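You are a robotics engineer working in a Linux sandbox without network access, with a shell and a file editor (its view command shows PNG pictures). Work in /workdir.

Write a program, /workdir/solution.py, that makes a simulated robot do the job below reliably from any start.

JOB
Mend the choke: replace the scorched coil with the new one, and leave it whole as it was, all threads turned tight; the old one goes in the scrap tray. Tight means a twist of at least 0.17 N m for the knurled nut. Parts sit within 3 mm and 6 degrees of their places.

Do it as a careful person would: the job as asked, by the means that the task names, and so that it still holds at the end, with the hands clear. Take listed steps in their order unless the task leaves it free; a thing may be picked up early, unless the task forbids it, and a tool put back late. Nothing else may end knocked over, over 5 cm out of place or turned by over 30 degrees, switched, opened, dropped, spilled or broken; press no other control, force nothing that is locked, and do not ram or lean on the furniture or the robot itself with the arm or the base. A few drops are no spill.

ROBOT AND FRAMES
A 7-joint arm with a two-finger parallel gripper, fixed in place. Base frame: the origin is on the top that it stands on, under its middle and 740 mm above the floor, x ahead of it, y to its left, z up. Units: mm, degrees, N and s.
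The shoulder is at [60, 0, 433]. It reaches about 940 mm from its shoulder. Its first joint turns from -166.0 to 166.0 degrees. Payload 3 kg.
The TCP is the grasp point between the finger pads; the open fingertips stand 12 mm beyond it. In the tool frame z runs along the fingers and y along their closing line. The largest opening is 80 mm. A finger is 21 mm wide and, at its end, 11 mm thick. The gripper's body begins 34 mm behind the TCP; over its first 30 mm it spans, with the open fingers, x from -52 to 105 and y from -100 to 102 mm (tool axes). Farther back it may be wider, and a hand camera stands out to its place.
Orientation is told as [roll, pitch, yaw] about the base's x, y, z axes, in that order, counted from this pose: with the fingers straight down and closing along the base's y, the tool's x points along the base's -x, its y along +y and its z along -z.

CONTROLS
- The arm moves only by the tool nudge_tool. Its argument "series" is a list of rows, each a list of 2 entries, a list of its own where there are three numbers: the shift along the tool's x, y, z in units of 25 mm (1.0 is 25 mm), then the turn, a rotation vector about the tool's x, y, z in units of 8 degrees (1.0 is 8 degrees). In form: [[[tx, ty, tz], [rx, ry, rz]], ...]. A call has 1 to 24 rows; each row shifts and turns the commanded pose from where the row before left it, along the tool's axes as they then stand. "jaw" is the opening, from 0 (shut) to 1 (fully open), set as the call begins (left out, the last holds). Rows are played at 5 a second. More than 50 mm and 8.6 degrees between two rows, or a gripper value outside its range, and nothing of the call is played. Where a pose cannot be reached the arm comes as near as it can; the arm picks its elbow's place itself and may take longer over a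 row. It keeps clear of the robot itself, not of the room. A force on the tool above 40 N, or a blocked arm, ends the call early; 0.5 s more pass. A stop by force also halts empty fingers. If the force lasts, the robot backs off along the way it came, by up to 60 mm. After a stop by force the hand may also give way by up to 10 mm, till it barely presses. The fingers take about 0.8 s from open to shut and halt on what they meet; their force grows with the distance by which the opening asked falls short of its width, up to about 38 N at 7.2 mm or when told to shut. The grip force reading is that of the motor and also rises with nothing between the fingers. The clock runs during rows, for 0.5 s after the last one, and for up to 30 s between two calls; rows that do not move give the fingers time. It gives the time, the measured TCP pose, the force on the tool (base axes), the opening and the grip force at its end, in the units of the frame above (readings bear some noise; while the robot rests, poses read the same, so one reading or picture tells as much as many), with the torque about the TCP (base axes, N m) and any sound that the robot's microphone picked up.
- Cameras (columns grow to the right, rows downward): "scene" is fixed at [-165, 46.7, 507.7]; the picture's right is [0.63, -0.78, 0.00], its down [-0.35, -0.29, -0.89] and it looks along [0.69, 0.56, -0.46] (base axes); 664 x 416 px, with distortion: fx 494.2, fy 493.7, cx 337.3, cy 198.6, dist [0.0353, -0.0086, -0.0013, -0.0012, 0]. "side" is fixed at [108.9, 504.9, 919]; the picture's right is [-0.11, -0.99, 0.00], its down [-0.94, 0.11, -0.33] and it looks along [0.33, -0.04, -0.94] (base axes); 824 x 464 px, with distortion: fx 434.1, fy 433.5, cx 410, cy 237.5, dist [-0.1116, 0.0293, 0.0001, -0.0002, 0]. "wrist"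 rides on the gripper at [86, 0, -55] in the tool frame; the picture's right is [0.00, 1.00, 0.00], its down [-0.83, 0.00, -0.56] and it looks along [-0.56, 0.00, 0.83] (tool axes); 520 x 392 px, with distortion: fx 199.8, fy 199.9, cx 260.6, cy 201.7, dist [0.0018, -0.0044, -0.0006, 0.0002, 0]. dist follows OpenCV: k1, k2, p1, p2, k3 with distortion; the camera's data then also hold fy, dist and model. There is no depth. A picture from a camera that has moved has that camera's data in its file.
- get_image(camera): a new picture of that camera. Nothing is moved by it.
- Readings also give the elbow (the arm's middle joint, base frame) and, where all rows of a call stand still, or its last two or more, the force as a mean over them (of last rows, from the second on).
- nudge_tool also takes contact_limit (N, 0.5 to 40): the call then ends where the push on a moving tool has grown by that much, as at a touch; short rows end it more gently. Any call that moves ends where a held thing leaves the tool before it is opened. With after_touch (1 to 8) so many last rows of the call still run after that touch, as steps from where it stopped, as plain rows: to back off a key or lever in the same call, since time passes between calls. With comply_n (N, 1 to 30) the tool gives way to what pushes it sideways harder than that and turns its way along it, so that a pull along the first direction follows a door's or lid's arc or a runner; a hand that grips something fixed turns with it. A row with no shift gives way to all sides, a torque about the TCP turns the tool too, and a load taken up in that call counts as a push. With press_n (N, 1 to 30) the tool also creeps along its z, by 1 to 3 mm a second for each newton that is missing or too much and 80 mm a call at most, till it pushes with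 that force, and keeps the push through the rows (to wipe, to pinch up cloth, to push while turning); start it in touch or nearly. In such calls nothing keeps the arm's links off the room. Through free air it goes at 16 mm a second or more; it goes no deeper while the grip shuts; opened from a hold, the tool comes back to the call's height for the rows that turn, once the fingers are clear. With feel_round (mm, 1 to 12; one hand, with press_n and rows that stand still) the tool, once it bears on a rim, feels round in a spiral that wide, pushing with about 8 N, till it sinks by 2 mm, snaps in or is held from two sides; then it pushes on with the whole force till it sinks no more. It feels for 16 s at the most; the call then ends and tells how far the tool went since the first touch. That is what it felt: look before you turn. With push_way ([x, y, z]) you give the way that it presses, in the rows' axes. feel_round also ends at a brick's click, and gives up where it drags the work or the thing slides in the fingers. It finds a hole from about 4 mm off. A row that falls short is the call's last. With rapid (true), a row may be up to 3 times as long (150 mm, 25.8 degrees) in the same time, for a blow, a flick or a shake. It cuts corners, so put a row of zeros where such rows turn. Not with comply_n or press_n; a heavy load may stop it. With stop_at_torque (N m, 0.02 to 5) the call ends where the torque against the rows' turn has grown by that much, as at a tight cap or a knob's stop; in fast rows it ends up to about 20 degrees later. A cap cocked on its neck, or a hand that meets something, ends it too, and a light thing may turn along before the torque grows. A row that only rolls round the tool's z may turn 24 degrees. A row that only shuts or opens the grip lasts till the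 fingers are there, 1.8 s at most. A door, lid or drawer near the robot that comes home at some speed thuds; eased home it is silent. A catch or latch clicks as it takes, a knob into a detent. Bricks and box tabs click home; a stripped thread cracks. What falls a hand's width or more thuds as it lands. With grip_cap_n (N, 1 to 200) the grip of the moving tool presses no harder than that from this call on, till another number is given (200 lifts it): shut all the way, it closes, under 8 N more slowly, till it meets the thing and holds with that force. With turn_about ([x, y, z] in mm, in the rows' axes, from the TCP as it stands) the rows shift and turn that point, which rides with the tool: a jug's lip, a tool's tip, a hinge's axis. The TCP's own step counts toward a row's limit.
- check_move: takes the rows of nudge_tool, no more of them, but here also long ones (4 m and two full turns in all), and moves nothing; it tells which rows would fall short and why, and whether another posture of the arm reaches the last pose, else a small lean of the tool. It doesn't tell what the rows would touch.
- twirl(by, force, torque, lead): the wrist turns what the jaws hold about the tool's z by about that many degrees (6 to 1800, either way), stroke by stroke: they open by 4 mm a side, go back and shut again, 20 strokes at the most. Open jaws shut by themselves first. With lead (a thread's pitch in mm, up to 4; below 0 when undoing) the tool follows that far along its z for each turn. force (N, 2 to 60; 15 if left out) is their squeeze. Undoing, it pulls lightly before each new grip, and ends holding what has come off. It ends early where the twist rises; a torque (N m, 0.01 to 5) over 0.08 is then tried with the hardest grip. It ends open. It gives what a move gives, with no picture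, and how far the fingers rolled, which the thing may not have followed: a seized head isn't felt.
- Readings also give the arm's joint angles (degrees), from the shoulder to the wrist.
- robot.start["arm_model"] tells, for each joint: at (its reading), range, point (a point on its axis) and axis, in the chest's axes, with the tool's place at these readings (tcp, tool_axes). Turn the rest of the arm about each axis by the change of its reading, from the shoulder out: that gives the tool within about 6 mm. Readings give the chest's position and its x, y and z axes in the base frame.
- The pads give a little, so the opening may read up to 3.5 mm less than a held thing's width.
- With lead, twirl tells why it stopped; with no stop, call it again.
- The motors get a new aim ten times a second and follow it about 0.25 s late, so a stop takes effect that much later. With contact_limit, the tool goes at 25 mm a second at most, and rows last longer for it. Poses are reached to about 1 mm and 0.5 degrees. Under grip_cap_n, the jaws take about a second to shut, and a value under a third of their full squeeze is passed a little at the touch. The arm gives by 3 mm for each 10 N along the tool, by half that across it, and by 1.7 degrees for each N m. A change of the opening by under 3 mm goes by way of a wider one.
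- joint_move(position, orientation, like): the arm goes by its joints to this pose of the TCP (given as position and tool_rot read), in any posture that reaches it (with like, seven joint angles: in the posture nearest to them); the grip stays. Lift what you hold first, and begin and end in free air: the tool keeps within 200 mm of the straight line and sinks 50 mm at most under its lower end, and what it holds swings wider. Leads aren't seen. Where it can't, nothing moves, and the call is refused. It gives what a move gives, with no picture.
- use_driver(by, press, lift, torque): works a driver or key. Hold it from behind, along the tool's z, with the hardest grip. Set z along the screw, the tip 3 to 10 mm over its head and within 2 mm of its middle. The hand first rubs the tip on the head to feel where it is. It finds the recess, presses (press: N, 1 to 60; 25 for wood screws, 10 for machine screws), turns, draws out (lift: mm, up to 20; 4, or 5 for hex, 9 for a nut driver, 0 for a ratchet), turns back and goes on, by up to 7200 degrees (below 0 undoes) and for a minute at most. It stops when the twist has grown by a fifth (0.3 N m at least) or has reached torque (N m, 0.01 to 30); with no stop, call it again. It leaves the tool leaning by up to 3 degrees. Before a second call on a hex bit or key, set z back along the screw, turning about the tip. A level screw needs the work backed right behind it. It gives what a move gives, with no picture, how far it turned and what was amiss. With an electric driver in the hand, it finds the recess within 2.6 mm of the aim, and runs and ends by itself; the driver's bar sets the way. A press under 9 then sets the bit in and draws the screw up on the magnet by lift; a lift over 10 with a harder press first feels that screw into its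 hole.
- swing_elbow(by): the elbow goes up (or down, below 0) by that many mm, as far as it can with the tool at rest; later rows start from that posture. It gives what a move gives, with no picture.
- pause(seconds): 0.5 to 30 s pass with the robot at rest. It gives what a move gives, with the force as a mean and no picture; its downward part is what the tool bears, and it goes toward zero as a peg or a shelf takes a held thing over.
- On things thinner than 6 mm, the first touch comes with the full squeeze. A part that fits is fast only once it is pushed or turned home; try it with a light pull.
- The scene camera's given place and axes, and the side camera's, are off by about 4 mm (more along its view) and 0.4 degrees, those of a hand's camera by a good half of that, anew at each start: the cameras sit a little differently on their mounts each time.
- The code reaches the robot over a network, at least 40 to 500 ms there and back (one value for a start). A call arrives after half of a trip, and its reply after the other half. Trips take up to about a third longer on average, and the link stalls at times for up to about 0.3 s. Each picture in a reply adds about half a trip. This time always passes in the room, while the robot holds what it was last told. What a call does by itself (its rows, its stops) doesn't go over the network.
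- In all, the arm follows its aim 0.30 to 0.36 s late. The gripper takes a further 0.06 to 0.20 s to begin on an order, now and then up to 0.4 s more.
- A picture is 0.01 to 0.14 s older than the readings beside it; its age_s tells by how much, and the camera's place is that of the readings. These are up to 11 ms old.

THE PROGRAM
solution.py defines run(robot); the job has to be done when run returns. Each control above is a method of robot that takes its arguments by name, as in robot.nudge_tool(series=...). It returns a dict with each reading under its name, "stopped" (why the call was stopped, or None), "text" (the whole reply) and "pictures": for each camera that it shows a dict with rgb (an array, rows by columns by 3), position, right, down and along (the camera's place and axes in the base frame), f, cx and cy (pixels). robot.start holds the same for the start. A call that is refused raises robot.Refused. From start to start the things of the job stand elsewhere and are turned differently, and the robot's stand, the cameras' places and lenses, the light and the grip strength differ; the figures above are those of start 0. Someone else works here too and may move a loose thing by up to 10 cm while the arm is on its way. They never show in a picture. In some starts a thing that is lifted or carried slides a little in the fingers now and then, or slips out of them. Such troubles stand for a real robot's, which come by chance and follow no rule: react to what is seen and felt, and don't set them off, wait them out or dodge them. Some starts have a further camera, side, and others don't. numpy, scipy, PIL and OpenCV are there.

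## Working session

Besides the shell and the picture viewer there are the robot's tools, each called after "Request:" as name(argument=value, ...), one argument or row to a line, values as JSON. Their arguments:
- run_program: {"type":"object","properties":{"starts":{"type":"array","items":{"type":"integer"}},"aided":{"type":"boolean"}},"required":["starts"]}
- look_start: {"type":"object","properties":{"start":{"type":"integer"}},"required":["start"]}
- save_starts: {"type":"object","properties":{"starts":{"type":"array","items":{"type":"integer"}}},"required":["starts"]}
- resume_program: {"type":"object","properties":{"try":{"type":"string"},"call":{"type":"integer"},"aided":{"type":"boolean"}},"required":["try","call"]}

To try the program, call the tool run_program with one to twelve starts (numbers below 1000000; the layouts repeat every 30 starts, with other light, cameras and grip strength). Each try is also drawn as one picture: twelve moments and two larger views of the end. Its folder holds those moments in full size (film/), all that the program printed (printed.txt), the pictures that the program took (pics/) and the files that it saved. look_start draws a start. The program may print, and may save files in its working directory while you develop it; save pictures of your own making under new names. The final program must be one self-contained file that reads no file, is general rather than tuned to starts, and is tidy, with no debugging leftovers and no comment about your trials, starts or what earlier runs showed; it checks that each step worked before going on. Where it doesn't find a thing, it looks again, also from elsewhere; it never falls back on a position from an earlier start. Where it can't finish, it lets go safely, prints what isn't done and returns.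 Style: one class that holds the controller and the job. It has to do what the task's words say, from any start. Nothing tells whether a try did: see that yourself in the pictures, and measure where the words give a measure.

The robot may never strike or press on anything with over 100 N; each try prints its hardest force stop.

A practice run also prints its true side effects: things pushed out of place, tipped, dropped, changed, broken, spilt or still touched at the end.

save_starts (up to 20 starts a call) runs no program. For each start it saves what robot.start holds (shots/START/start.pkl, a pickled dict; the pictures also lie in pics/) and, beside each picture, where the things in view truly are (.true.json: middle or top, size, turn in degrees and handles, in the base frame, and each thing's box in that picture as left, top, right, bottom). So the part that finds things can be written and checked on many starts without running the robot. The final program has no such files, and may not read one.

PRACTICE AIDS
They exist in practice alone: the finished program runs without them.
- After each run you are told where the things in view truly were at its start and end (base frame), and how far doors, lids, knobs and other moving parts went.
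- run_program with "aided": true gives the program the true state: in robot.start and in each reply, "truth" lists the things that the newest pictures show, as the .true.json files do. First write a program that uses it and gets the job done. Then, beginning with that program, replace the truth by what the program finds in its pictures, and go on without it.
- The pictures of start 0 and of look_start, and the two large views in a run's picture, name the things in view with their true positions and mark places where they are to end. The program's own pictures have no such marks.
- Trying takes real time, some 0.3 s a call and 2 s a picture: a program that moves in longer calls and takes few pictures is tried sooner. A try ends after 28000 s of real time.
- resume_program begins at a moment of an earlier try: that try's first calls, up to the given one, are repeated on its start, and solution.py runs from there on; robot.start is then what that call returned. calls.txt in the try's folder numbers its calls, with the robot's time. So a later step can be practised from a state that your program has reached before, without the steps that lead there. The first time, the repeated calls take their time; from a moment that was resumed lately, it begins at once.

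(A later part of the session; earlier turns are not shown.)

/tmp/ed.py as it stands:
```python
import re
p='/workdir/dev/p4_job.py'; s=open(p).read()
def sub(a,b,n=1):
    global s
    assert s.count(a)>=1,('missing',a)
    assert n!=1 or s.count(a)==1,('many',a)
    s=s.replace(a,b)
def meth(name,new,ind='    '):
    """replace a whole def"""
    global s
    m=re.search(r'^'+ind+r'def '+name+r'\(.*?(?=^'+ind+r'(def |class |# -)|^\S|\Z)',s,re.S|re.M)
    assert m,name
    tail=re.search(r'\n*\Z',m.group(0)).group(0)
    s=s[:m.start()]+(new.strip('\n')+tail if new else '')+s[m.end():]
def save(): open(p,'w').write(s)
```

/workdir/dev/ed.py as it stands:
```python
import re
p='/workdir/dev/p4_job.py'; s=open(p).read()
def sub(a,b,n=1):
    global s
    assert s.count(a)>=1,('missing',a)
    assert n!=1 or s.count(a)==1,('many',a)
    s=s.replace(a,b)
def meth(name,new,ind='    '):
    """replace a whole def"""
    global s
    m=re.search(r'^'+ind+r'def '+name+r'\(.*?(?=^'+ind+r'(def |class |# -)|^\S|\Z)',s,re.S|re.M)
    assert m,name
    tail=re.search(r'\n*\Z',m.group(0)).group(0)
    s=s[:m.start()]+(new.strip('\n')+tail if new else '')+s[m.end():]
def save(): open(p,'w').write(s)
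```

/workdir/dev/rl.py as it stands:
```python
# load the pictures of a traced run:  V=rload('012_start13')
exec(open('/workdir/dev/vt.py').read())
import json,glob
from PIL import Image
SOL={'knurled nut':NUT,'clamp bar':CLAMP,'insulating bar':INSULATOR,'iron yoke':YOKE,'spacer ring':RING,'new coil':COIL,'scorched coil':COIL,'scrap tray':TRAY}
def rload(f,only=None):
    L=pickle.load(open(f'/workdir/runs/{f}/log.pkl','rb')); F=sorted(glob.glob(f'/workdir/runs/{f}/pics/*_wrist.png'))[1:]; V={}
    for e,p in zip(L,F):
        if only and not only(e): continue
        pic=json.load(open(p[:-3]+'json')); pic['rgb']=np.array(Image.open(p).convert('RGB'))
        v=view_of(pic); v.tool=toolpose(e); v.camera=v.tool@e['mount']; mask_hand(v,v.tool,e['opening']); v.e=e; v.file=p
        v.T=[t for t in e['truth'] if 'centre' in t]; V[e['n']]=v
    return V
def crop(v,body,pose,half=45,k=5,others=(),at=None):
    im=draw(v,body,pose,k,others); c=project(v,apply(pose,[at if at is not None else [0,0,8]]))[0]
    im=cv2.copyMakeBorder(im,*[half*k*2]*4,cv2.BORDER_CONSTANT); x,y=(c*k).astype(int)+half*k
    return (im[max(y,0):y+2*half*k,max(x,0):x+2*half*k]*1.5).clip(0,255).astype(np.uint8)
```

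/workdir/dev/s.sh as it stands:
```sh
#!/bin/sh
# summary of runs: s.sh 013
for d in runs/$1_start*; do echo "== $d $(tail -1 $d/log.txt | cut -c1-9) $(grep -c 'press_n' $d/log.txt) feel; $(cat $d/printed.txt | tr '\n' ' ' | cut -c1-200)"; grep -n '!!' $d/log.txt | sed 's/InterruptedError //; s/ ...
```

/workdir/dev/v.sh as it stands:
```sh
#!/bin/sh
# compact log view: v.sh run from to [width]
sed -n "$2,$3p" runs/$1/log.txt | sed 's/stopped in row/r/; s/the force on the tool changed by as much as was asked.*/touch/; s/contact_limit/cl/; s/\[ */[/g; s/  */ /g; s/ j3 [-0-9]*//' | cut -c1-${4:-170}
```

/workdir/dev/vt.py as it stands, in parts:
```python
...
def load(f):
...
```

```bash
cd /workdir; for x in "013_start10 100 118" "013_start10 188 212" "013_start3 146 160" "013_start3 480 500" "013_start6 140 160" "013_start6 308 330" "013_start7 194 222"; do echo "=== $x"; dev/v.sh $x 165 | grep -v "look$"; done
```

```text
=== 013_start10 100 118
 #59 122s n14 [616.8 347.3 120.9] -66.0 e [0.2 -1. -0.6] [-0.1 0.1 -0.5] F [0.1 0.5 -1.2] T-0.02 op 36.6 jaw=0.45 
 #60 126s n15 [615.9 347.8 121.9] 234.0 e [-0.7 -0.5 -0.4] [-0. 0.1 0.4] F [-2.8 -1.9 0.2] T-0.04 op 23.6 jaw=0 
 #61 129s n14 [616.6 347.7 122. ] -66.0 e [-0. -0.6 -0.3] [0.1 -0.1 -0.4] F [-0.1 -0.1 -0.4] T-0.01 op 36.5 jaw=0.45 
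 #62 134s n15 [616.2 347.7 122.2] 234.0 e [-0.4 -0.6 -0.3] [-0.1 0.1 0.4] F [-3.6 0.5 0.6] T0.02 op 23.3 jaw=0 
 #63 135s n2 [616.6 347.7 125.3] 234.0 e [-0. -0.6 -1.2] [-0.2 0.1 0.2] F [-2.1 -0.1 -1. ] T0.03 op 23.3 
 #64 136s n3 [616.6 347.8 125.5] 234.0 e [-0. -0.5 -1. ] [-0.2 0.1 0.2] F [-2.6 0.1 -1.2] T0.00 op 23.3 
 #65 137s n2 [616.3 347.7 137.3] 234.0 e [-0.3 -0.6 0.8] [0. -0.1 0.1] F [0.3 0.2 -0.2] T0.01 op 23.3 
 > set_aside
 #66 138s n1 [617.2 348.3 143.3] 234.0 e [0.6 0.1 -0.2] [0. -0.1 0.1] F [0.4 0.5 -0.8] T0.00 op 23.3 
 #67 141s n23 [541. 304.6 143. ] 164.2 e [130.7 74.3 -0.5] [-0.1 -0.1 119.2] F [-0.2 0.8 0.5] T0.03 op 0.0 STOP r 11: the held thing left the tool; the commanded pos
 !! InterruptedError the knurled nut slipped out of the fingers
> back_off
 #68 143s n2 [541. 304.4 142.8] 164.2 e [0. -0.2 -0.2] [0.1 -0. 0.3] F [0.1 -0.1 -0.2] T0.01 op 40.1 jaw=0.50 
 #69 144s n1 [540.7 304.2 164.8] 164.2 e [-0.3 -0.4 0.8] [0.2 -0.1 0.3] F [-0.7 0.2 -0.1] T-0.01 op 40.1 
> take_off knurled nut
 > hunt knurled nut
 #70 145s n1 [540. 303.9 199.2] 164.4 e [-0.8 -0.4 -0.8] [0.2 -0.1 0.1] F [0. 0.3 -0.3] T0.04 op 40.1 
 #71 147s n6 [541. 304.9 199.8] 32.3 e [0.6 0.8 0.2] [-0.4 -0.1 -0.4] F [0.3 0.5 0.2] T0.04 op 40.1 
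 #72 148s n1 [542.2 305.6 200.4] 32.3 e [1.2 1. 0.4] [-0.2 -0.1 -0.3] F [0.1 -0.6 0.3] T0.00 op 79.9 jaw=1 
=== 013_start10 188 212
 > search_choke [view] [608.8 450. 0. ] 125
 = <[608.3 450.5 0. ] 94.3> ERR [-0.7 0.5 -0.5] yaw 0.3 tilt 0 [(0.68, 902), (0.68, 902), (0.39, 869), (0.34, 981)]
 #123 273s n3 [609.6 449.7 113.8] 94.4 e [0.8 -0.3 0.8] [-0.1 -0.3 -0.2] F [0.2 -0.2 -0.2] T-0.01 op 36.3 
 #124 274s n5 [608.8 450.5 94.8] 94.3 e [0. 0.5 0.3] [-0.1 -0.3 -0.1] F [-0.4 0.6 -0.1] T-0.02 op 36.3 cl=5 
 #125 276s n2 [608.8 450.4 94.7] 94.3 e [0. 0.4 0.2] [-0.1 -0.3 -0.1] F [-0.1 0.2 0.1] T0.00 op 20.9 jaw=0.00 
 #126 277s n3 [608.9 449.8 106.5] 94.3 e [0.1 -0.2 1. ] [0. -0.3 -0. ] F [0.3 -0.4 0. ] T-0.02 op 20.9 cl=20 
 > set_aside
 #127 278s n2 [609.7 449.7 142.7] 94.3 e [0.9 -0.3 1.2] [0. -0.3 -0.1] F [-0.6 -0.5 -0.3] T0.02 op 20.9 
 #128 281s n6 [441.7 531.5 142.7] 60.1 e [1.5 1.2 1.2] [0. -0.1 0.1] F [-0.2 -0.4 0.6] T-0.02 op 0.1 STOP r 6: the held thing left the tool; the commanded pose is no
 !! InterruptedError the insulating bar slipped out of the fingers
> back_off
 #129 282s n2 [441.9 531.2 142.5] 60.1 e [0.2 -0.3 -0.2] [-0.1 0. 0. ] F [0.1 -0.1 0.2] T-0.02 op 40.3 jaw=0.50 
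 #130 283s n1 [440.9 531.6 163.6] 60.1 e [-0.8 0.1 -0.4] [-0. -0.1 -0. ] F [-1.2 0.9 -0.6] T0.00 op 40.3 
> take_off insulating bar
 > hunt insulating bar
 #131 285s n2 [442. 532.8 201. ] 54.3 e [0.3 1.3 1. ] [-0.1 -0.1 0.2] F [0.2 -0.6 -0.9] T-0.03 op 80.1 jaw=1 
 > see_seated insulating bar view
 = None [(0.49, 184), '48/50/49']
 > see insulating bar [view] [441.7 531.5 0. ] 160
 = True <[514.1 504.6 0. ] 62.5> ERR [0.1 -0.4 -5. ] yaw -0.5 tilt 28 [(0.57, 181), '92/50/23']
> take_off iron yoke
 > lift_off iron yoke
 #133 287s n5 [610.5 449.3 159. ] 94.4 e [1.7 -0.7 -1. ] [0.3 0.4 0.3] F [-0.6 -0.7 -0.6] T-0.01 op 40.0 jaw=0.50 
=== 013_start3 146 160
 #101 266s n2 [667.8 469.3 136.8] 239.6 e [0.6 1.3 0.3] [-0. -0.2 0.2] F [-0.4 0.8 -0.5] T0.03 op 23.6 
 > set_aside
 #102 267s n1 [667.5 469. 143. ] 239.7 e [0.2 0.7 -0.5] [-0.1 -0.2 0.1] F [0.3 -0.6 -0.7] T0.00 op 23.6 
 #104 274s n27 [460.3 289.6 144.3] 15.0 e [1.2 -0.2 0.8] [-0.1 0.2 0.6] F [-0.6 0.3 -1.3] T0.01 op 23.6 
 #105 276s n3 [460. 290.4 60.4] 15.0 e [0.9 0.6 -0.1] [-0. 0.1 0.1] F [-0.7 0.4 0.1] T-0.02 op 23.6 
 #106 279s n16 [459.6 289.4 33.2] 15.2 e [0.5 -0.4 25.7] [-0.1 0.1 0.2] F [-0.6 -0.1 -0.7] T0.03 op 23.6 cl=3.00 STOP r 8: touch
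 !! InterruptedError the bench is not clear for the knurled nut
> back_off
 #107 281s n5 [458.8 288.4 163.4] 15.2 e [-0.8 -1. -0.6] [-0. 0. -0.1] F [-0.7 0.5 -1. ] T-0.03 op 23.6 
> take_off knurled nut
 > set_aside
 > plan_parking knurled nut
 = <[440. 540. 0.] 90.0>
 #108 284s n9 [439.7 539. 145.6] 90.0 e [-0.3 -0.1 2.1] [0.1 -0. -0.1] F [0.4 -0.5 -0.8] T0.01 op 23.6 
 #109 285s n3 [441.6 538.4 62. ] 90.0 e [1.6 -0.7 1.5] [0.1 -0. -0.2] F [-0.6 0.7 -0.5] T0.01 op 23.6 
=== 013_start3 480 500
 > see knurled nut [view] [440.4 540.9 0. ] 130
 = True <[440.1 540.6 0. ] 0.0> ERR [0.1 0.6 0. ] yaw 45.0 tilt 0 [(0.74, 73), '110/98/58', (0.31, 73), '45/55/50', (0.18, 84), '108/128/128', (0.19, 83), '93/111/10
 #320 719s n3 [440.8 540.6 42.7] 90.0 e [0.7 -0. 0.7] [0.1 0.1 -0.1] F [0.3 -0.6 0.8] T0.03 op 38.7 
 #321 722s n7 [440.9 540.3 15.2] 90.0 e [0.8 -0.3 -0.3] [0.1 0.1 0. ] F [0.2 -0.4 -0.7] T-0.03 op 38.7 cl=5 
 #322 724s n2 [441. 540.5 15.5] 90.0 e [0.9 -0.1 0. ] [0.1 0.1 0. ] F [-0.2 0.1 -0. ] T0.02 op 23.8 jaw=0.00 
 > see_held view
 = True [-0.1 0. 15.5] [0. 0.1 0. ] raw [-0.9 0.1 15.4] ERR [-0. 0.6 -0. ] yaw -45.0 tilt 0 [(0.76, 56)]
 #324 726s n2 [440.7 540.3 35.3] 90.0 e [0.6 -0.3 -0.2] [0. 0.1 0. ] F [-0.1 0. 0.2] T-0.01 op 0.0 
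 !! InterruptedError the knurled nut slipped out of the fingers
> back_off
 #325 728s n2 [440.9 540.4 35.5] 90.0 e [0.8 -0.2 0. ] [0. 0.1 0. ] F [0.2 0.1 0.2] T0.01 op 39.8 jaw=0.50 
 #326 729s n3 [440.6 539.7 163.7] 90.0 e [0.5 -0.9 -0.3] [0. 0. -0.1] F [0.8 0. 0.2] T-0.05 op 39.8 
> put_on knurled nut
 > hunt knurled nut
 #327 731s n1 [439.9 540.5 199.9] 90.0 e [-0.3 0.1 -0.1] [0. 0.1 -0.1] F [-0.7 -0.3 -0.6] T-0.01 op 39.8 
 #328 733s n5 [441.5 540.7 199.9] 54.8 e [0.8 0.4 -0.1] [-0.1 -0.3 0.1] F [0.1 -0.1 -0.3] T-0.03 op 80.0 jaw=1 
 > see_seated knurled nut view
 = None [(0.06, 80), '77/96/99']
=== 013_start6 140 160
 #87 173s n14 [597.2 279.3 121.3] -70.5 e [0.1 0.2 -1. ] [0.1 -0.2 -0.3] F [0.3 -0.1 0.2] T-0.02 op 36.8 jaw=0.45 
 #88 177s n15 [596.4 279.2 121.4] 229.5 e [-0.7 0.1 -1.1] [0.2 -0.1 0.3] F [1.2 -0.4 0.3] T-0.01 op 23.6 jaw=0 
 #89 179s n2 [596.5 279.3 126. ] 229.5 e [-0.6 0.2 -0.5] [0.2 -0.1 0.2] F [0.4 -0.4 -1.1] T0.00 op 23.6 
 #90 180s n3 [596.6 279.3 125.9] 229.5 e [-0.5 0.2 -0.6] [0.2 -0.1 0.2] F [0.1 -0.1 -0.6] T-0.01 op 23.6 
 #91 181s n2 [596.3 279.2 136.3] 229.5 e [-0.8 0.1 -0.2] [0.1 0.1 0.2] F [-0.1 -0.1 -0.3] T-0.02 op 23.6 
 > set_aside
 #92 182s n1 [596.2 279.3 142.9] 229.5 e [-0.8 0.2 -0.6] [0.1 0.1 0.2] F [0. 0.8 -0.6] T0.03 op 23.6 
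 #93 188s n28 [526.6 366.7 142.2] 63.6 e [26.4 -33.3 -1.3] [0.2 0. 63.6] F [-0.1 -0.2 0.1] T-0.01 op 0.1 STOP r 22: the held thing left the tool; the commanded pose 
 !! InterruptedError the knurled nut slipped out of the fingers
> back_off
 #94 189s n2 [527.4 365.8 142.5] 63.6 e [0.8 -0.9 0.3] [0. -0.1 0. ] F [-0. -0.1 0.1] T-0.03 op 39.9 jaw=0.50 
 #95 190s n1 [527.2 366.6 163.6] 63.6 e [0.6 -0.1 -0.4] [0. 0.1 0. ] F [-0.7 -0.7 0.4] T-0.02 op 39.9 
> take_off knurled nut
 > hunt knurled nut
 #96 191s n1 [527.8 365.9 199.9] 63.6 e [0.7 -0.7 -0.1] [-0. -0.3 -0. ] F [0.1 0. -0.7] T0.01 op 39.9 
 #97 193s n4 [526.3 365.8 200.4] 38.2 e [-0.3 -0.9 0.4] [0.1 0.1 -0.4] F [0.1 0. -0.1] T-0.04 op 80.1 jaw=1 
 > see_seated knurled nut view
 = None [(0.19, 82), '113/129/132']
 > see knurled nut [view] [526.6 366.7 0. ] 160
 = True <[547.8 354.7 0. ] 0.0> ERR [-3.2 -2.3 0. ] yaw -46.0 tilt 180 [(0.61, 73), '117/104/68']
=== 013_start6 308 330
 = True <[324.6 340.9 0. ] 0.0> ERR [0.6 -0.1 0. ] yaw -78.0 tilt 0 [(0.77, 144), '201/175/66', (0.23, 144), '137/157/107', (0.27, 143), '117/87/33', (0.77, 144), '2
 #207 420s n4 [323.9 342.4 56.1] 165.0 e [-0.7 1.5 0.1] [-0. 0.2 -0.2] F [-0.4 0.1 0.7] T-0.01 op 57.7 
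 #208 422s n6 [323.6 342.3 36.3] 165.0 e [-1. 1.4 0.3] [-0. 0.2 -0.2] F [0.4 -0.6 -0.8] T0.01 op 57.7 cl=5 
 #209 424s n2 [323.3 342.3 36.4] 165.0 e [-1.3 1.4 0.4] [0. -0.2 0.2] F [-0.2 -0.2 0.1] T-0.02 op 43.0 jaw=0.00 
 > see_held view
 = True [1.5 0. 36.4] [0. -0.2 0. ] raw [-1. -0.2 37.4] ERR [-0.1 -0.1 0. ] yaw 87.2 tilt 0 [(0.68, 113)]
 #211 425s n2 [322.9 341.7 56.8] 165.0 e [-1.7 0.8 0.8] [0.1 -0. 0.1] F [0. -0.9 -1.7] T0.00 op 43.0 
 > insert
 #212 428s n4 [323.5 340.3 163.9] 165.2 e [-0.8 -0.7 -0.1] [0.1 -0. 0.2] F [0. 0.1 0.7] T0.01 op 0.0 STOP r 4: the held thing left the tool; the commanded pose is no
 !! InterruptedError the new coil slipped out of the fingers
> back_off
 #213 430s n2 [323.5 340.3 163.8] 165.2 e [0. 0. -0.1] [0. 0. 0.] F [-0.2 0. 0. ] T-0.03 op 40.0 jaw=0.50 
> put_on new coil
 > hunt new coil
 #214 431s n1 [324.1 339.8 198.3] 165.2 e [0.6 -0.5 -1.7] [0. -0.2 -0.1] F [-0.3 0. 0.4] T0.01 op 40.0 
 #215 432s n5 [323.7 340.7 199.1] 52.2 e [-0.3 0.8 0.5] [-0.3 0.2 -0.1] F [0.2 -0.1 -0.5] T0.00 op 40.0 
 #216 434s n1 [323.8 341. 201. ] 52.2 e [0.3 0.7 1. ] [-0.2 0. 0.1] F [0. 0.1 0.2] T-0.03 op 80.2 jaw=1 
 > see_seated new coil view
 = None [(0.69, 35)]
 > see new coil [view] [323.5 340.3 0. ] 160
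 = True <[321.7 297.7 0. ] 0.0> ERR [-0.3 -0.3 0. ] yaw -85.0 tilt 0 [(0.84, 140), '177/152/31', (0.27, 141), '79/87/45', (0.18, 142), '97/114/87']
=== 013_start7 194 222
 > search_choke [view] [668.7 -39.1 0. ] 125
 = <[668.7 -38.5 0. ] 40.3> ERR [0.7 0.5 -0.5] yaw 0.3 tilt 0 [(0.61, 1132), (0.61, 1132), (0.27, 1153), (0.32, 1058)]
 #136 300s n5 [668.6 -38.6 79. ] 185.3 e [-0.1 0.5 1. ] [0.2 0. -0.2] F [0.1 -0.2 0.1] T0.02 op 57.8 
 #137 302s n6 [668.3 -38.7 58.8] 185.2 e [-0.4 0.4 0.8] [0.2 0. -0.1] F [0.3 0. 0.4] T0.01 op 57.8 cl=5 
 #138 304s n2 [668.3 -38.7 58.8] 185.2 e [-0.4 0.4 0.8] [0.2 0. -0.1] F [-0.1 -0.1 0.2] T-0.01 op 42.6 jaw=0.00 
 #139 306s n10 [668.5 -40.3 107.6] 185.2 e [-0.2 -1.2 0.6] [0.2 0. -0.2] F [0.6 0.4 -1.9] T0.02 op 42.6 cl=20 
 #140 308s n2 [669.1 -39.7 163.5] 185.2 e [0.4 -0.6 -0.5] [0.2 0. -0.1] F [-0.6 0.8 -2.2] T-0.02 op 42.6 
 #141 310s n14 [473.8 -87.2 165.6] 170.2 e [256.8 61. 1.6] [-13.7 -20.9 19.9] F [0.4 -0.8 0.1] T0.02 op 0.0 STOP r 8: the held thing left the tool; the commanded pos
 !! InterruptedError the scorched coil slipped out of the fingers
> back_off
 #142 311s n2 [475.6 -86.6 165.4] 170.2 e [1.8 0.6 -0.2] [0. 0. 0.1] F [0. -0. 0.] T0.00 op 40.2 jaw=0.50 
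> scrap scorched coil
 > hunt scorched coil
 #143 312s n1 [474.3 -87.1 199. ] 170.2 e [0.5 0.1 -1. ] [0.2 -0.2 0.1] F [-0.2 -0.3 0. ] T-0.01 op 40.2 
 #144 315s n8 [475. -86.7 199.9] -11.9 e [0.8 0.4 0.7] [-0.3 0.1 -0.4] F [-0.6 0.2 -0.1] T0.03 op 40.2 
 #145 316s n1 [475.1 -86.5 201. ] -11.9 e [1.3 0.7 1. ] [-0.2 -0.1 -0.2] F [-0.2 0.1 0.4] T0.00 op 80.0 jaw=1 
 > see_seated scorched coil view
 = (array([8.4, 6.6, 2.8]), array([0., 0., 0.])) [(0.38, 106), '43/36/32']
 > lift_off scorched coil
 #147 319s n9 [475.1 -87.1 200.5] 185.3 e [0.7 -0.2 0.1] [0.2 -0.1 0.5] F [-0.8 -0.1 -0.1] T0.02 op 80.0 
 #148 321s n5 [666.6 -38.1 160.8] 185.3 e [-2.1 1. 0.8] [0.1 0.1 0.3] F [1.4 0.6 0.1] T-0.01 op 57.8 jaw=0.72 
 > search_choke [view] [668.7 -39.1 0. ] 125
 = <[669. -38.8 0. ] 40.5> ERR [1. 0.2 -0.5] yaw 0.5 tilt 0 [(0.53, 1143), (0.53, 1143), (0.25, 1160), (0.27, 1128)]
 #150 324s n5 [669.5 -38.9 77.9] 185.3 e [0.8 0.2 -0.1] [0.2 0.1 -0.2] F [-0.7 0.5 0. ] T0.01 op 57.8 
 #151 326s n6 [668.8 -39.4 57. ] 185.2 e [0.1 -0.3 -1. ] [0.1 0.1 -0.1] F [0.5 -0.6 -0.3] T0.04 op 57.8 cl=5 
 #152 328s n2 [669.1 -38.8 56.9] 185.2 e [0.4 0.3 -1.1] [0.1 0.1 0.1] F [-0.3 1.5 0.2] T0.08 op 21.3 jaw=0.00 
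 !! InterruptedError the fingers did not close on the scorched coil
```

View /workdir/runs/013_start10/film.png

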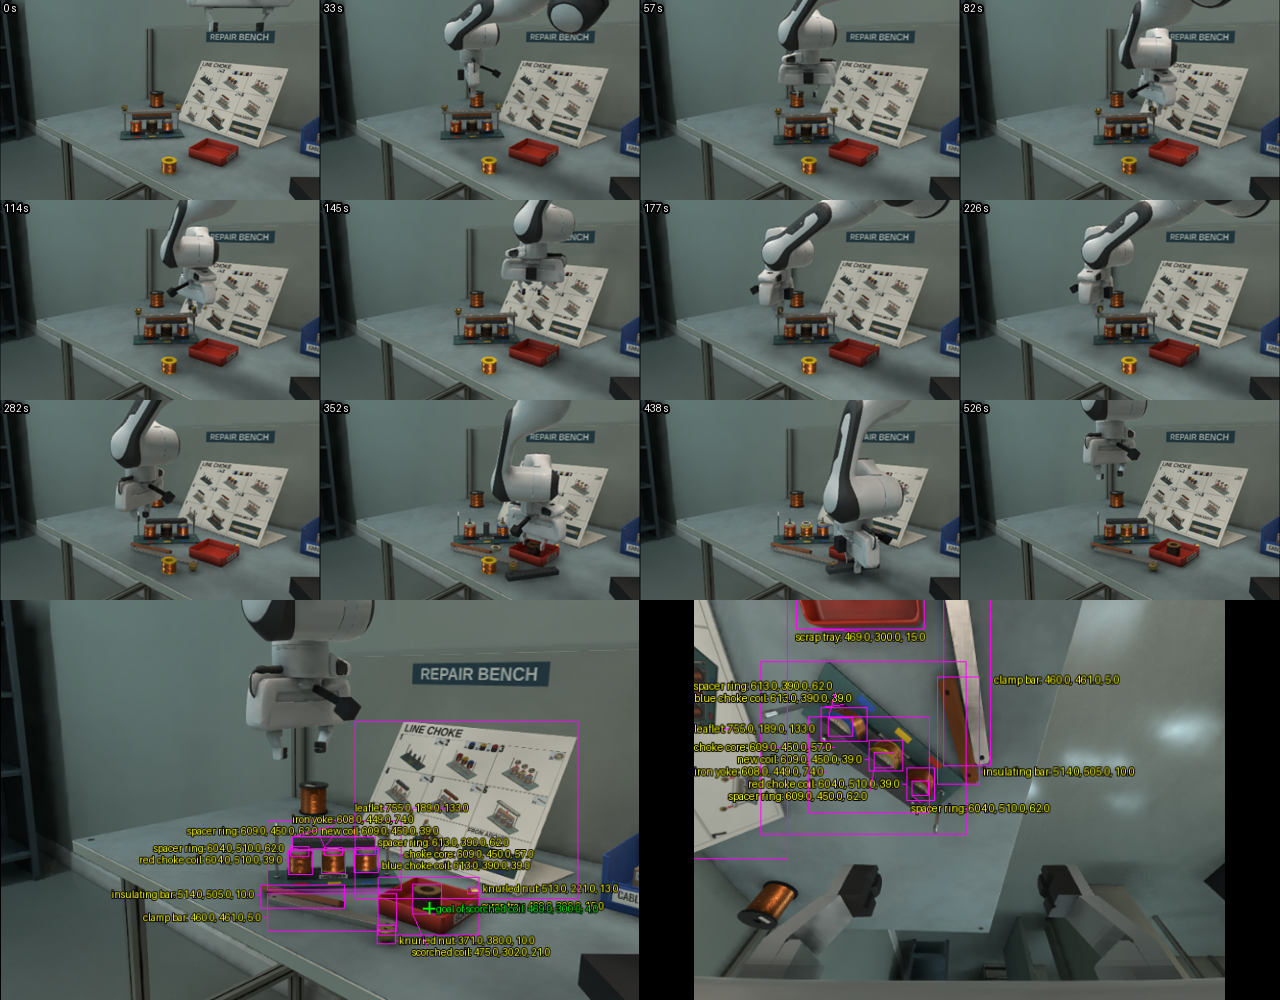

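```bash
cd /workdir && for x in "013_start9 52 70" "013_start9 360 396" "013_start5 330 350" "013_start0 408 450"; do echo "=== $x"; dev/v.sh $x 150 | grep -v "look$" | grep -v "> se"; done; python3 - <<'E'
import pickle,glob
for s in (0,1,3,6,9):
    L=pickle.load(open(f'runs/013_start{s}/log.pkl','rb'))
    T=[(l['n'],t) for l in L for t in l['truth'] if t['name']=='scrap tray']
    last=None;o=[]
    for n,t in T:
        k=(t['centre'][:2],t['yaw'])
        if k!=last: o.append((n,k)); last=k
    print(s,T[0][1]['size'],o)
E
```

```text
=== 013_start9 52 70
 #31 57s n2 [568.5 514.3 159.3] 113.1 e [1.1 -0.1 -0.7] [0.1 -0.1 -0.2] F [0.4 0.1 -0.2] T0.01 op 44.2 
 > study_choke
 #32 60s n6 [568.3 513.2 329.1] 113.0 e [0.9 -1.2 -0.9] [0. -0.1 -0.1] F [-0.5 -0.3 -0.3] T0.02 op 44.2 
 = <[565.4 520.1 0. ] 100.0> ERR [0.4 -0.9 -0.5] yaw 0.0 tilt 0 [(0.19, 958), (0.6, 994), (0.33, 1013), (0.18, 1081)]
 #34 63s n4 [568.5 515. 329.7] 190.0 e [0.9 0.9 -0.1] [-0.1 0. 0.2] F [-0.9 -0.2 -1.2] T0.00 op 44.2 
 #35 65s n4 [564.8 519.4 175.4] 190.0 e [-0.6 -0.7 0.4] [0. 0. -0.] F [0.6 0.3 -0.4] T-0.01 op 44.2 
 #37 67s n4 [564.8 520.5 174.9] 100.0 e [-0.5 0.5 -0.2] [0.2 0. -0.4] F [0.1 -0.3 -0.8] T-0.03 op 44.2 
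 #38 68s n1 [565.9 520.7 175.1] 100.0 e [0.5 0.6 0.1] [0.1 0. -0.2] F [-0.3 0.3 0.9] T-0.02 op 44.2 
 #40 70s n4 [566.3 520.8 175.2] 10.0 e [0.8 0.6 0.2] [-0. -0.1 -0.3] F [0.5 -0.9 -0.9] T0.02 op 44.2 
 #41 71s n1 [566. 520.9 175.2] 10.0 e [0.6 0.8 0.2] [0. -0.1 -0.1] F [-0.4 -0.5 -0.2] T0.02 op 44.2 
 = <[565.1 520.7 0. ] 100.1> ERR [0.1 -0.3 -0.5] yaw 0.1 tilt 0 [(0.6, 3089)]
 !! InterruptedError the choke did not slide all the way
> back_off
 #43 74s n2 [566. 520.9 175.1] 10.0 e [0.5 0.7 0.1] [0. -0.1 -0.1] F [0. -0.1 -0.1] T0.00 op 58.0 jaw=0.73 
=== 013_start9 360 396
 = (array([0.6, -0.3, -1.1]), array([0., 0., 0.])) [(0.88, 84), '129/120/96']
> put_on iron yoke
 > pick_up iron yoke
 #242 503s n3 [560.7 517.1 160.5] 15.1 e [0. -0.5 1.1] [0.3 -0.2 -0.3] F [-0.2 0. 0.5] T-0.02 op 47.5 
 #243 506s n8 [410.8 220.9 146.4] 15.1 e [1.4 0.3 1.4] [0.2 -0.3 0. ] F [0.4 -0.2 -0.4] T-0.01 op 39.4 jaw=0.50 
 #244 507s n2 [410.7 220.3 99.1] 15.1 e [1.3 -0.3 0.1] [-0.1 -0.1 0. ] F [-0.1 0.3 0.5] T0.01 op 39.4 jaw=0.50 
 = True <[409.8 220.8 0. ] 14.8> ERR [-0.2 -0.2 0. ] yaw -0.2 tilt 0 [(0.18, 115), '72/78/75', (0.54, 159), '47/49/48', (0.17, 122), '72/77/75', (0.54
 #246 510s n4 [409.6 221.5 34.5] 14.8 e [-0.2 0.7 -1.5] [-0.1 -0. 0.3] F [-0.8 -0.4 -0.7] T0.01 op 39.4 
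 #247 512s n6 [409.6 221.4 25.9] 15.2 e [-0.2 0.6 11.9] [-0.2 -0.1 0.3] F [0.1 0.8 1.4] T0.02 op 39.4 cl=5 STOP r 4: touch
 !! InterruptedError the fingers came down on something at the iron yoke
> back_off
 #248 513s n2 [409.6 221.3 26. ] 15.2 e [0. -0.1 0.1] [0.1 0. 0. ] F [-0.1 0.1 0.3] T0.00 op 53.5 jaw=0.67 
 #249 515s n4 [410.5 219. 162.6] 15.2 e [0.9 -2.4 -1.4] [0.2 0.1 -0.4] F [0. -0.1 0.4] T0.00 op 53.5 
> put_on iron yoke
 > pick_up iron yoke
 #250 516s n3 [409.6 220.7 99.1] 14.8 e [-0.2 -0.1 0.1] [0.2 0.1 -0. ] F [0.3 0.4 0.2] T0.00 op 39.7 jaw=0.50 
 = False False False [(0.17, 110), '66/71/70', (0.17, 121), '66/71/69', (0.03, 159), '75/83/80']
 > hunt iron yoke
 #252 519s n3 [409.8 221.7 201. ] 14.8 e [0.1 0.9 1. ] [-0. 0.1 -0. ] F [0.2 0.4 0.3] T0.01 op 39.7 
 #253 520s n3 [410.1 221.6 200.8] 32.3 e [0.3 0.8 0.8] [-0.1 0.2 0.1] F [0.5 0. -0.2] T-0.02 op 79.4 jaw=1 
 = (array([-0. , 2.6, -3.6]), array([-0. , -3.9, -0.7])) [(0.42, 58), '104/115/111']
 !! InterruptedError the iron yoke had moved
> back_off
 #255 522s n2 [410.1 221.6 200.8] 32.3 e [0.2 0.6 0.6] [-0.1 0.1 0. ] F [-0.2 0.1 -0.2] T-0.01 op 79.4 jaw=1.00 
> put_on iron yoke
 = None [(0.28, 59), '104/116/113']
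 !! InterruptedError the iron yoke is not on its seat
> back_off
 #257 524s n2 [410.1 221.6 200.8] 32.3 e [0.2 0.6 0.6] [-0.1 0.1 0. ] F [-0.1 0. 0.3] T0.02 op 79.4 jaw=1.00 
=== 013_start5 330 350
 = True <[340.5 329.9 0. ] -0.4> ERR [-0.5 -0.1 0. ] yaw -0.4 tilt 0 [(0.66, 159), '47/53/52', (0.45, 160), '47/53/52', (0.24, 173), '74/86/85', (0.66
 #226 455s n4 [339.6 328.8 36.6] -0.4 e [-0.9 -1.1 0.6] [-0.1 0.3 0.2] F [0.3 0.7 -0.4] T-0.01 op 39.9 
 #227 457s n6 [339.8 330.6 15. ] -0.3 e [-0.7 0.7 1. ] [-0.1 0.2 0.1] F [-0.1 0.8 -0.6] T0.00 op 39.9 cl=5 
 #228 458s n2 [339.7 330.5 15.1] -0.3 e [-0.8 0.6 1.1] [-0.1 -0.2 -0.3] F [-0.8 -0.9 0.4] T0.06 op 25.7 jaw=0.00 
 = True [-2.3 0.5 18.6] [-0. -3.1 -0.5] raw [-2.3 0.5 18.6] ERR [1.6 -0. -3.5] yaw -1.1 tilt 0 [(0.51, 130)]
 #230 460s n2 [339.3 330.6 34.2] -0.8 e [-1.2 0.7 0.2] [-0. -0.1 -0.3] F [0.2 -0.8 -4.2] T0.02 op 25.7 
 > insert
 #231 461s n4 [338.8 327.9 142.7] -0.9 e [-1.4 -2.2 0.7] [-0.1 -0.1 -0.2] F [-0.5 -0.4 -4.6] T-0.02 op 25.7 
 #233 468s n27 [540.3 465.7 143.1] 220.5 e [-0.2 -1.5 1.1] [0. -0. -0.3] F [0. -1.1 -3.3] T0.04 op 25.7 
 = True [-3.8 0.5 19.2] [0. -3.1 -0.6] raw [-3.8 0.5 19.2] ERR [-1.5 -2.5 -4.2] yaw -0.9 tilt 3 [(0.57, 129)]
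 #236 475s n27 [336.9 328.4 142.9] 0.0 e [-0.3 -1. 0.9] [-0. 0.2 0.3] F [1.2 -0.2 -3.1] T-0.01 op 25.7 
 #237 477s n3 [338.2 327.9 64.8] 0.0 e [1. -1.5 0.5] [-0. -0.1 -0.2] F [0.2 -0.7 -4. ] T0.00 op 25.7 
 #238 480s n15 [337.8 329.1 18.1] -0.3 e [0.6 -0.3 6.8] [-0.1 -0. -0.2] F [0.4 0.7 -4.9] T0.00 op 25.7 cl=3.00 STOP r 14: touch
 #239 482s n2 [337.5 329.3 18.2] 0.3 e [-0.3 0.2 0.1] [0. -0.1 0. ] F [-0.1 -0.1 -0.8] T-0.01 op 39.8 jaw=0.50 
 !! InterruptedError the iron yoke had slid in the fingers
> back_off
=== 013_start0 408 450
 #270 625s n5 [523.8 476.7 133. ] 77.4 e [-2.5 0.6 0.9] [-0.2 0.4 -0.2] F [0. 0.4 -1.4] T0.01 op 23.2 
 #271 626s n1 [527.1 475.8 132.4] 77.9 e [0.8 -0.5 0.3] [0.1 -0. -0.2] F [0.3 -0.5 -1.8] T-0.06 op 23.2 
 #272 629s n10 [527.2 476. 126.8] 77.5 e [0.9 -0.3 3.7] [0.1 -0. -0.3] F [-1.1 -0.3 -2.1] T-0.07 op 23.2 cl=2 STOP r 9: touch
 #273 631s n2 [528.5 476.1 132.1] 77.5 e [1.3 0.1 0. ] [-0.4 -0.2 0.5] F [-0.1 -0.4 -1.6] T-0.02 op 23.2 
 #274 632s n1 [525.1 477.2 132.2] 76.9 e [-1. 0.8 0.1] [0. 0.1 0.1] F [0.5 -0.2 -0.9] T-0.01 op 23.2 
 #275 634s n10 [525.5 476.8 131.1] 77.0 e [-0.6 0.4 8. ] [0. 0.1 0.1] F [0.4 0.4 -1.6] T-0.01 op 23.2 cl=2 STOP r 3: touch
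 #276 635s n1 [525.9 476. 131.7] 77.0 e [0.4 -0.8 -0.4] [0. 0.1 -0. ] F [0.2 0.4 -1.3] T-0.01 op 23.2 
 #277 636s n1 [526.9 478. 132.3] 77.4 e [0.5 0.7 0.2] [0. 0.1 -0.4] F [-0.4 -0.5 -1.9] T-0.03 op 23.2 
 #278 638s n10 [526.8 478.4 131.3] 77.0 e [0.4 1.1 8.2] [0.3 0. -0.2] F [-0.1 0.1 0.3] T0.02 op 23.2 cl=2 STOP r 5: touch
 #279 640s n1 [526.2 477.6 131.5] 77.0 e [-0.6 -0.8 -0.6] [-0.1 -0.3 -0. ] F [-0.3 0.5 -1.5] T-0.01 op 23.2 
 #280 641s n1 [525.8 475.1 132.3] 77.4 e [-0.1 -0.3 0.2] [-0.4 0.1 0.1] F [-0.1 -0.1 -0.6] T-0.01 op 23.2 
 #281 644s n10 [526.3 475.2 126.1] 77.5 e [0.4 -0.2 3. ] [-0.3 0.1 0.1] F [-0.8 0.5 -2.1] T0.00 op 23.2 cl=2 STOP r 10: touch
 #282 645s n2 [525.9 475.6 132.6] 77.5 e [-0.4 0.4 0.5] [0.4 0. 0. ] F [0.9 -0.1 -2.3] T-0.01 op 23.2 
 #283 647s n1 [525.2 476.9 132.2] 77.4 e [0. 0.3 0.1] [0. -0.3 0.1] F [-0.7 -0.1 -1.1] T0.01 op 23.2 
 #284 650s n10 [525.2 475.6 126.8] 77.5 e [0. -1. 3.7] [-0.2 -0.1 0.1] F [4.2 2.6 -2.5] T-0.03 op 23.2 cl=2 STOP r 9: touch
 #285 651s n2 [524.8 475.4 130.8] 77.5 e [-0.4 -0.2 -1.3] [0. 0.2 -0.4] F [1.7 3.1 -2. ] T-0.19 op 23.2 
 #286 652s n1 [526.1 476.6 132.4] 77.4 e [-1. 0.5 0.3] [0.2 0.3 0.1] F [0.2 -0.1 -2.1] T-0.01 op 23.2 
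 #287 655s n10 [527.4 476.6 128.8] 77.5 e [0.3 0.5 5.7] [0.2 0.3 0.1] F [-0.4 0.6 -0.9] T0.01 op 23.2 cl=2 STOP r 7: touch
 #288 656s n1 [527. 476.5 131.5] 77.5 e [-0.4 -0.1 -0.6] [0. -0.4 -0. ] F [0.9 0.4 -1.4] T-0.02 op 23.2 
 #289 658s n1 [526.3 477.4 142.3] 77.5 e [-0.8 0.9 0.8] [-0.3 -0. 0. ] F [-0.1 0.4 -1.9] T-0.01 op 23.2 
 #290 660s n5 [383.1 480.3 141.5] 45.0 e [0.6 -2.4 0. ] [0.1 -0.3 -0.1] F [0.4 -0.7 -0.9] T-0.01 op 23.2 
 #291 662s n3 [382.3 485.4 60. ] 45.0 e [-0.2 2.7 -0.1] [-0.1 0.1 -0.1] F [0.3 -0.1 -1.8] T0.00 op 23.2 
 #292 665s n16 [383. 482.8 18.3] 44.8 e [0.5 0.1 11.2] [0.1 -0.1 -0.1] F [-0.3 -0.6 -0.2] T0.03 op 23.2 cl=3.00 STOP r 12: touch
 #293 667s n2 [383. 482.8 18.3] 44.8 e [0. 0. 0.] [0. 0. 0.] F [0. -0.1 -0.1] T0.01 op 38.3 jaw=0.47 
 > study_choke
 #294 669s n7 [385.5 479.2 325.5] 44.8 e [2.5 -3.6 -4.5] [-0.1 0.1 0. ] F [0.3 -0.2 0.6] T0.02 op 38.3 
 #295 671s n4 [526.7 488.4 332. ] 44.8 e [-1.9 1.8 2. ] [0.1 0.1 0.1] F [-0.5 -0.1 0.2] T-0.01 op 38.3 
 = <[527.8 486.5 0. ] 77.4> ERR [-1.2 -0.5 -0.5] yaw 0.4 tilt 0 [(0.64, 1185), (0.64, 1185), (0.64, 1185), (0.51, 1181)]
 #297 675s n3 [527. 489.3 333.1] -12.6 e [-0.7 1.9 2.2] [-0.1 0.2 -0. ] F [-0.6 -0.3 0.2] T-0.02 op 38.3 
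 #298 677s n4 [523.7 487.1 179.3] -12.6 e [-4.1 0.6 4.3] [-0.1 0.1 0.1] F [0.1 0.1 1. ] T0.02 op 38.3 
 #300 680s n4 [526.9 488.3 177.7] 77.4 e [0.5 1.6 1.2] [-0. 0.2 0.1] F [0. 0. -0.8] T-0.02 op 38.3 
 #301 681s n1 [528.3 488.3 176.3] 77.4 e [0.5 1.8 1.3] [-0.1 0.2 -0.2] F [0.2 -0.4 0. ] T-0.04 op 38.3 
 #303 684s n4 [528.6 488.5 176.2] 167.4 e [0.7 1.6 0.9] [0. 0. 0.2] F [-0.9 0.1 0.3] T0.00 op 38.3 
 #304 685s n1 [529. 488.1 176.7] 167.4 e [1.2 1.6 1.7] [-0.1 0. 0.1] F [-0.9 -0.5 -0.2] T-0.02 op 38.3 
 = <[528.9 486.4 0. ] 77.3> ERR [-0.1 -0.6 -0.5] yaw 0.3 tilt 0 [(0.67, 1816)]
 !! InterruptedError the clamp bar does not go over its posts
> back_offTraceback (most recent call last):
  File "<stdin>", line 7, in <module>
KeyError: 'centre'
```

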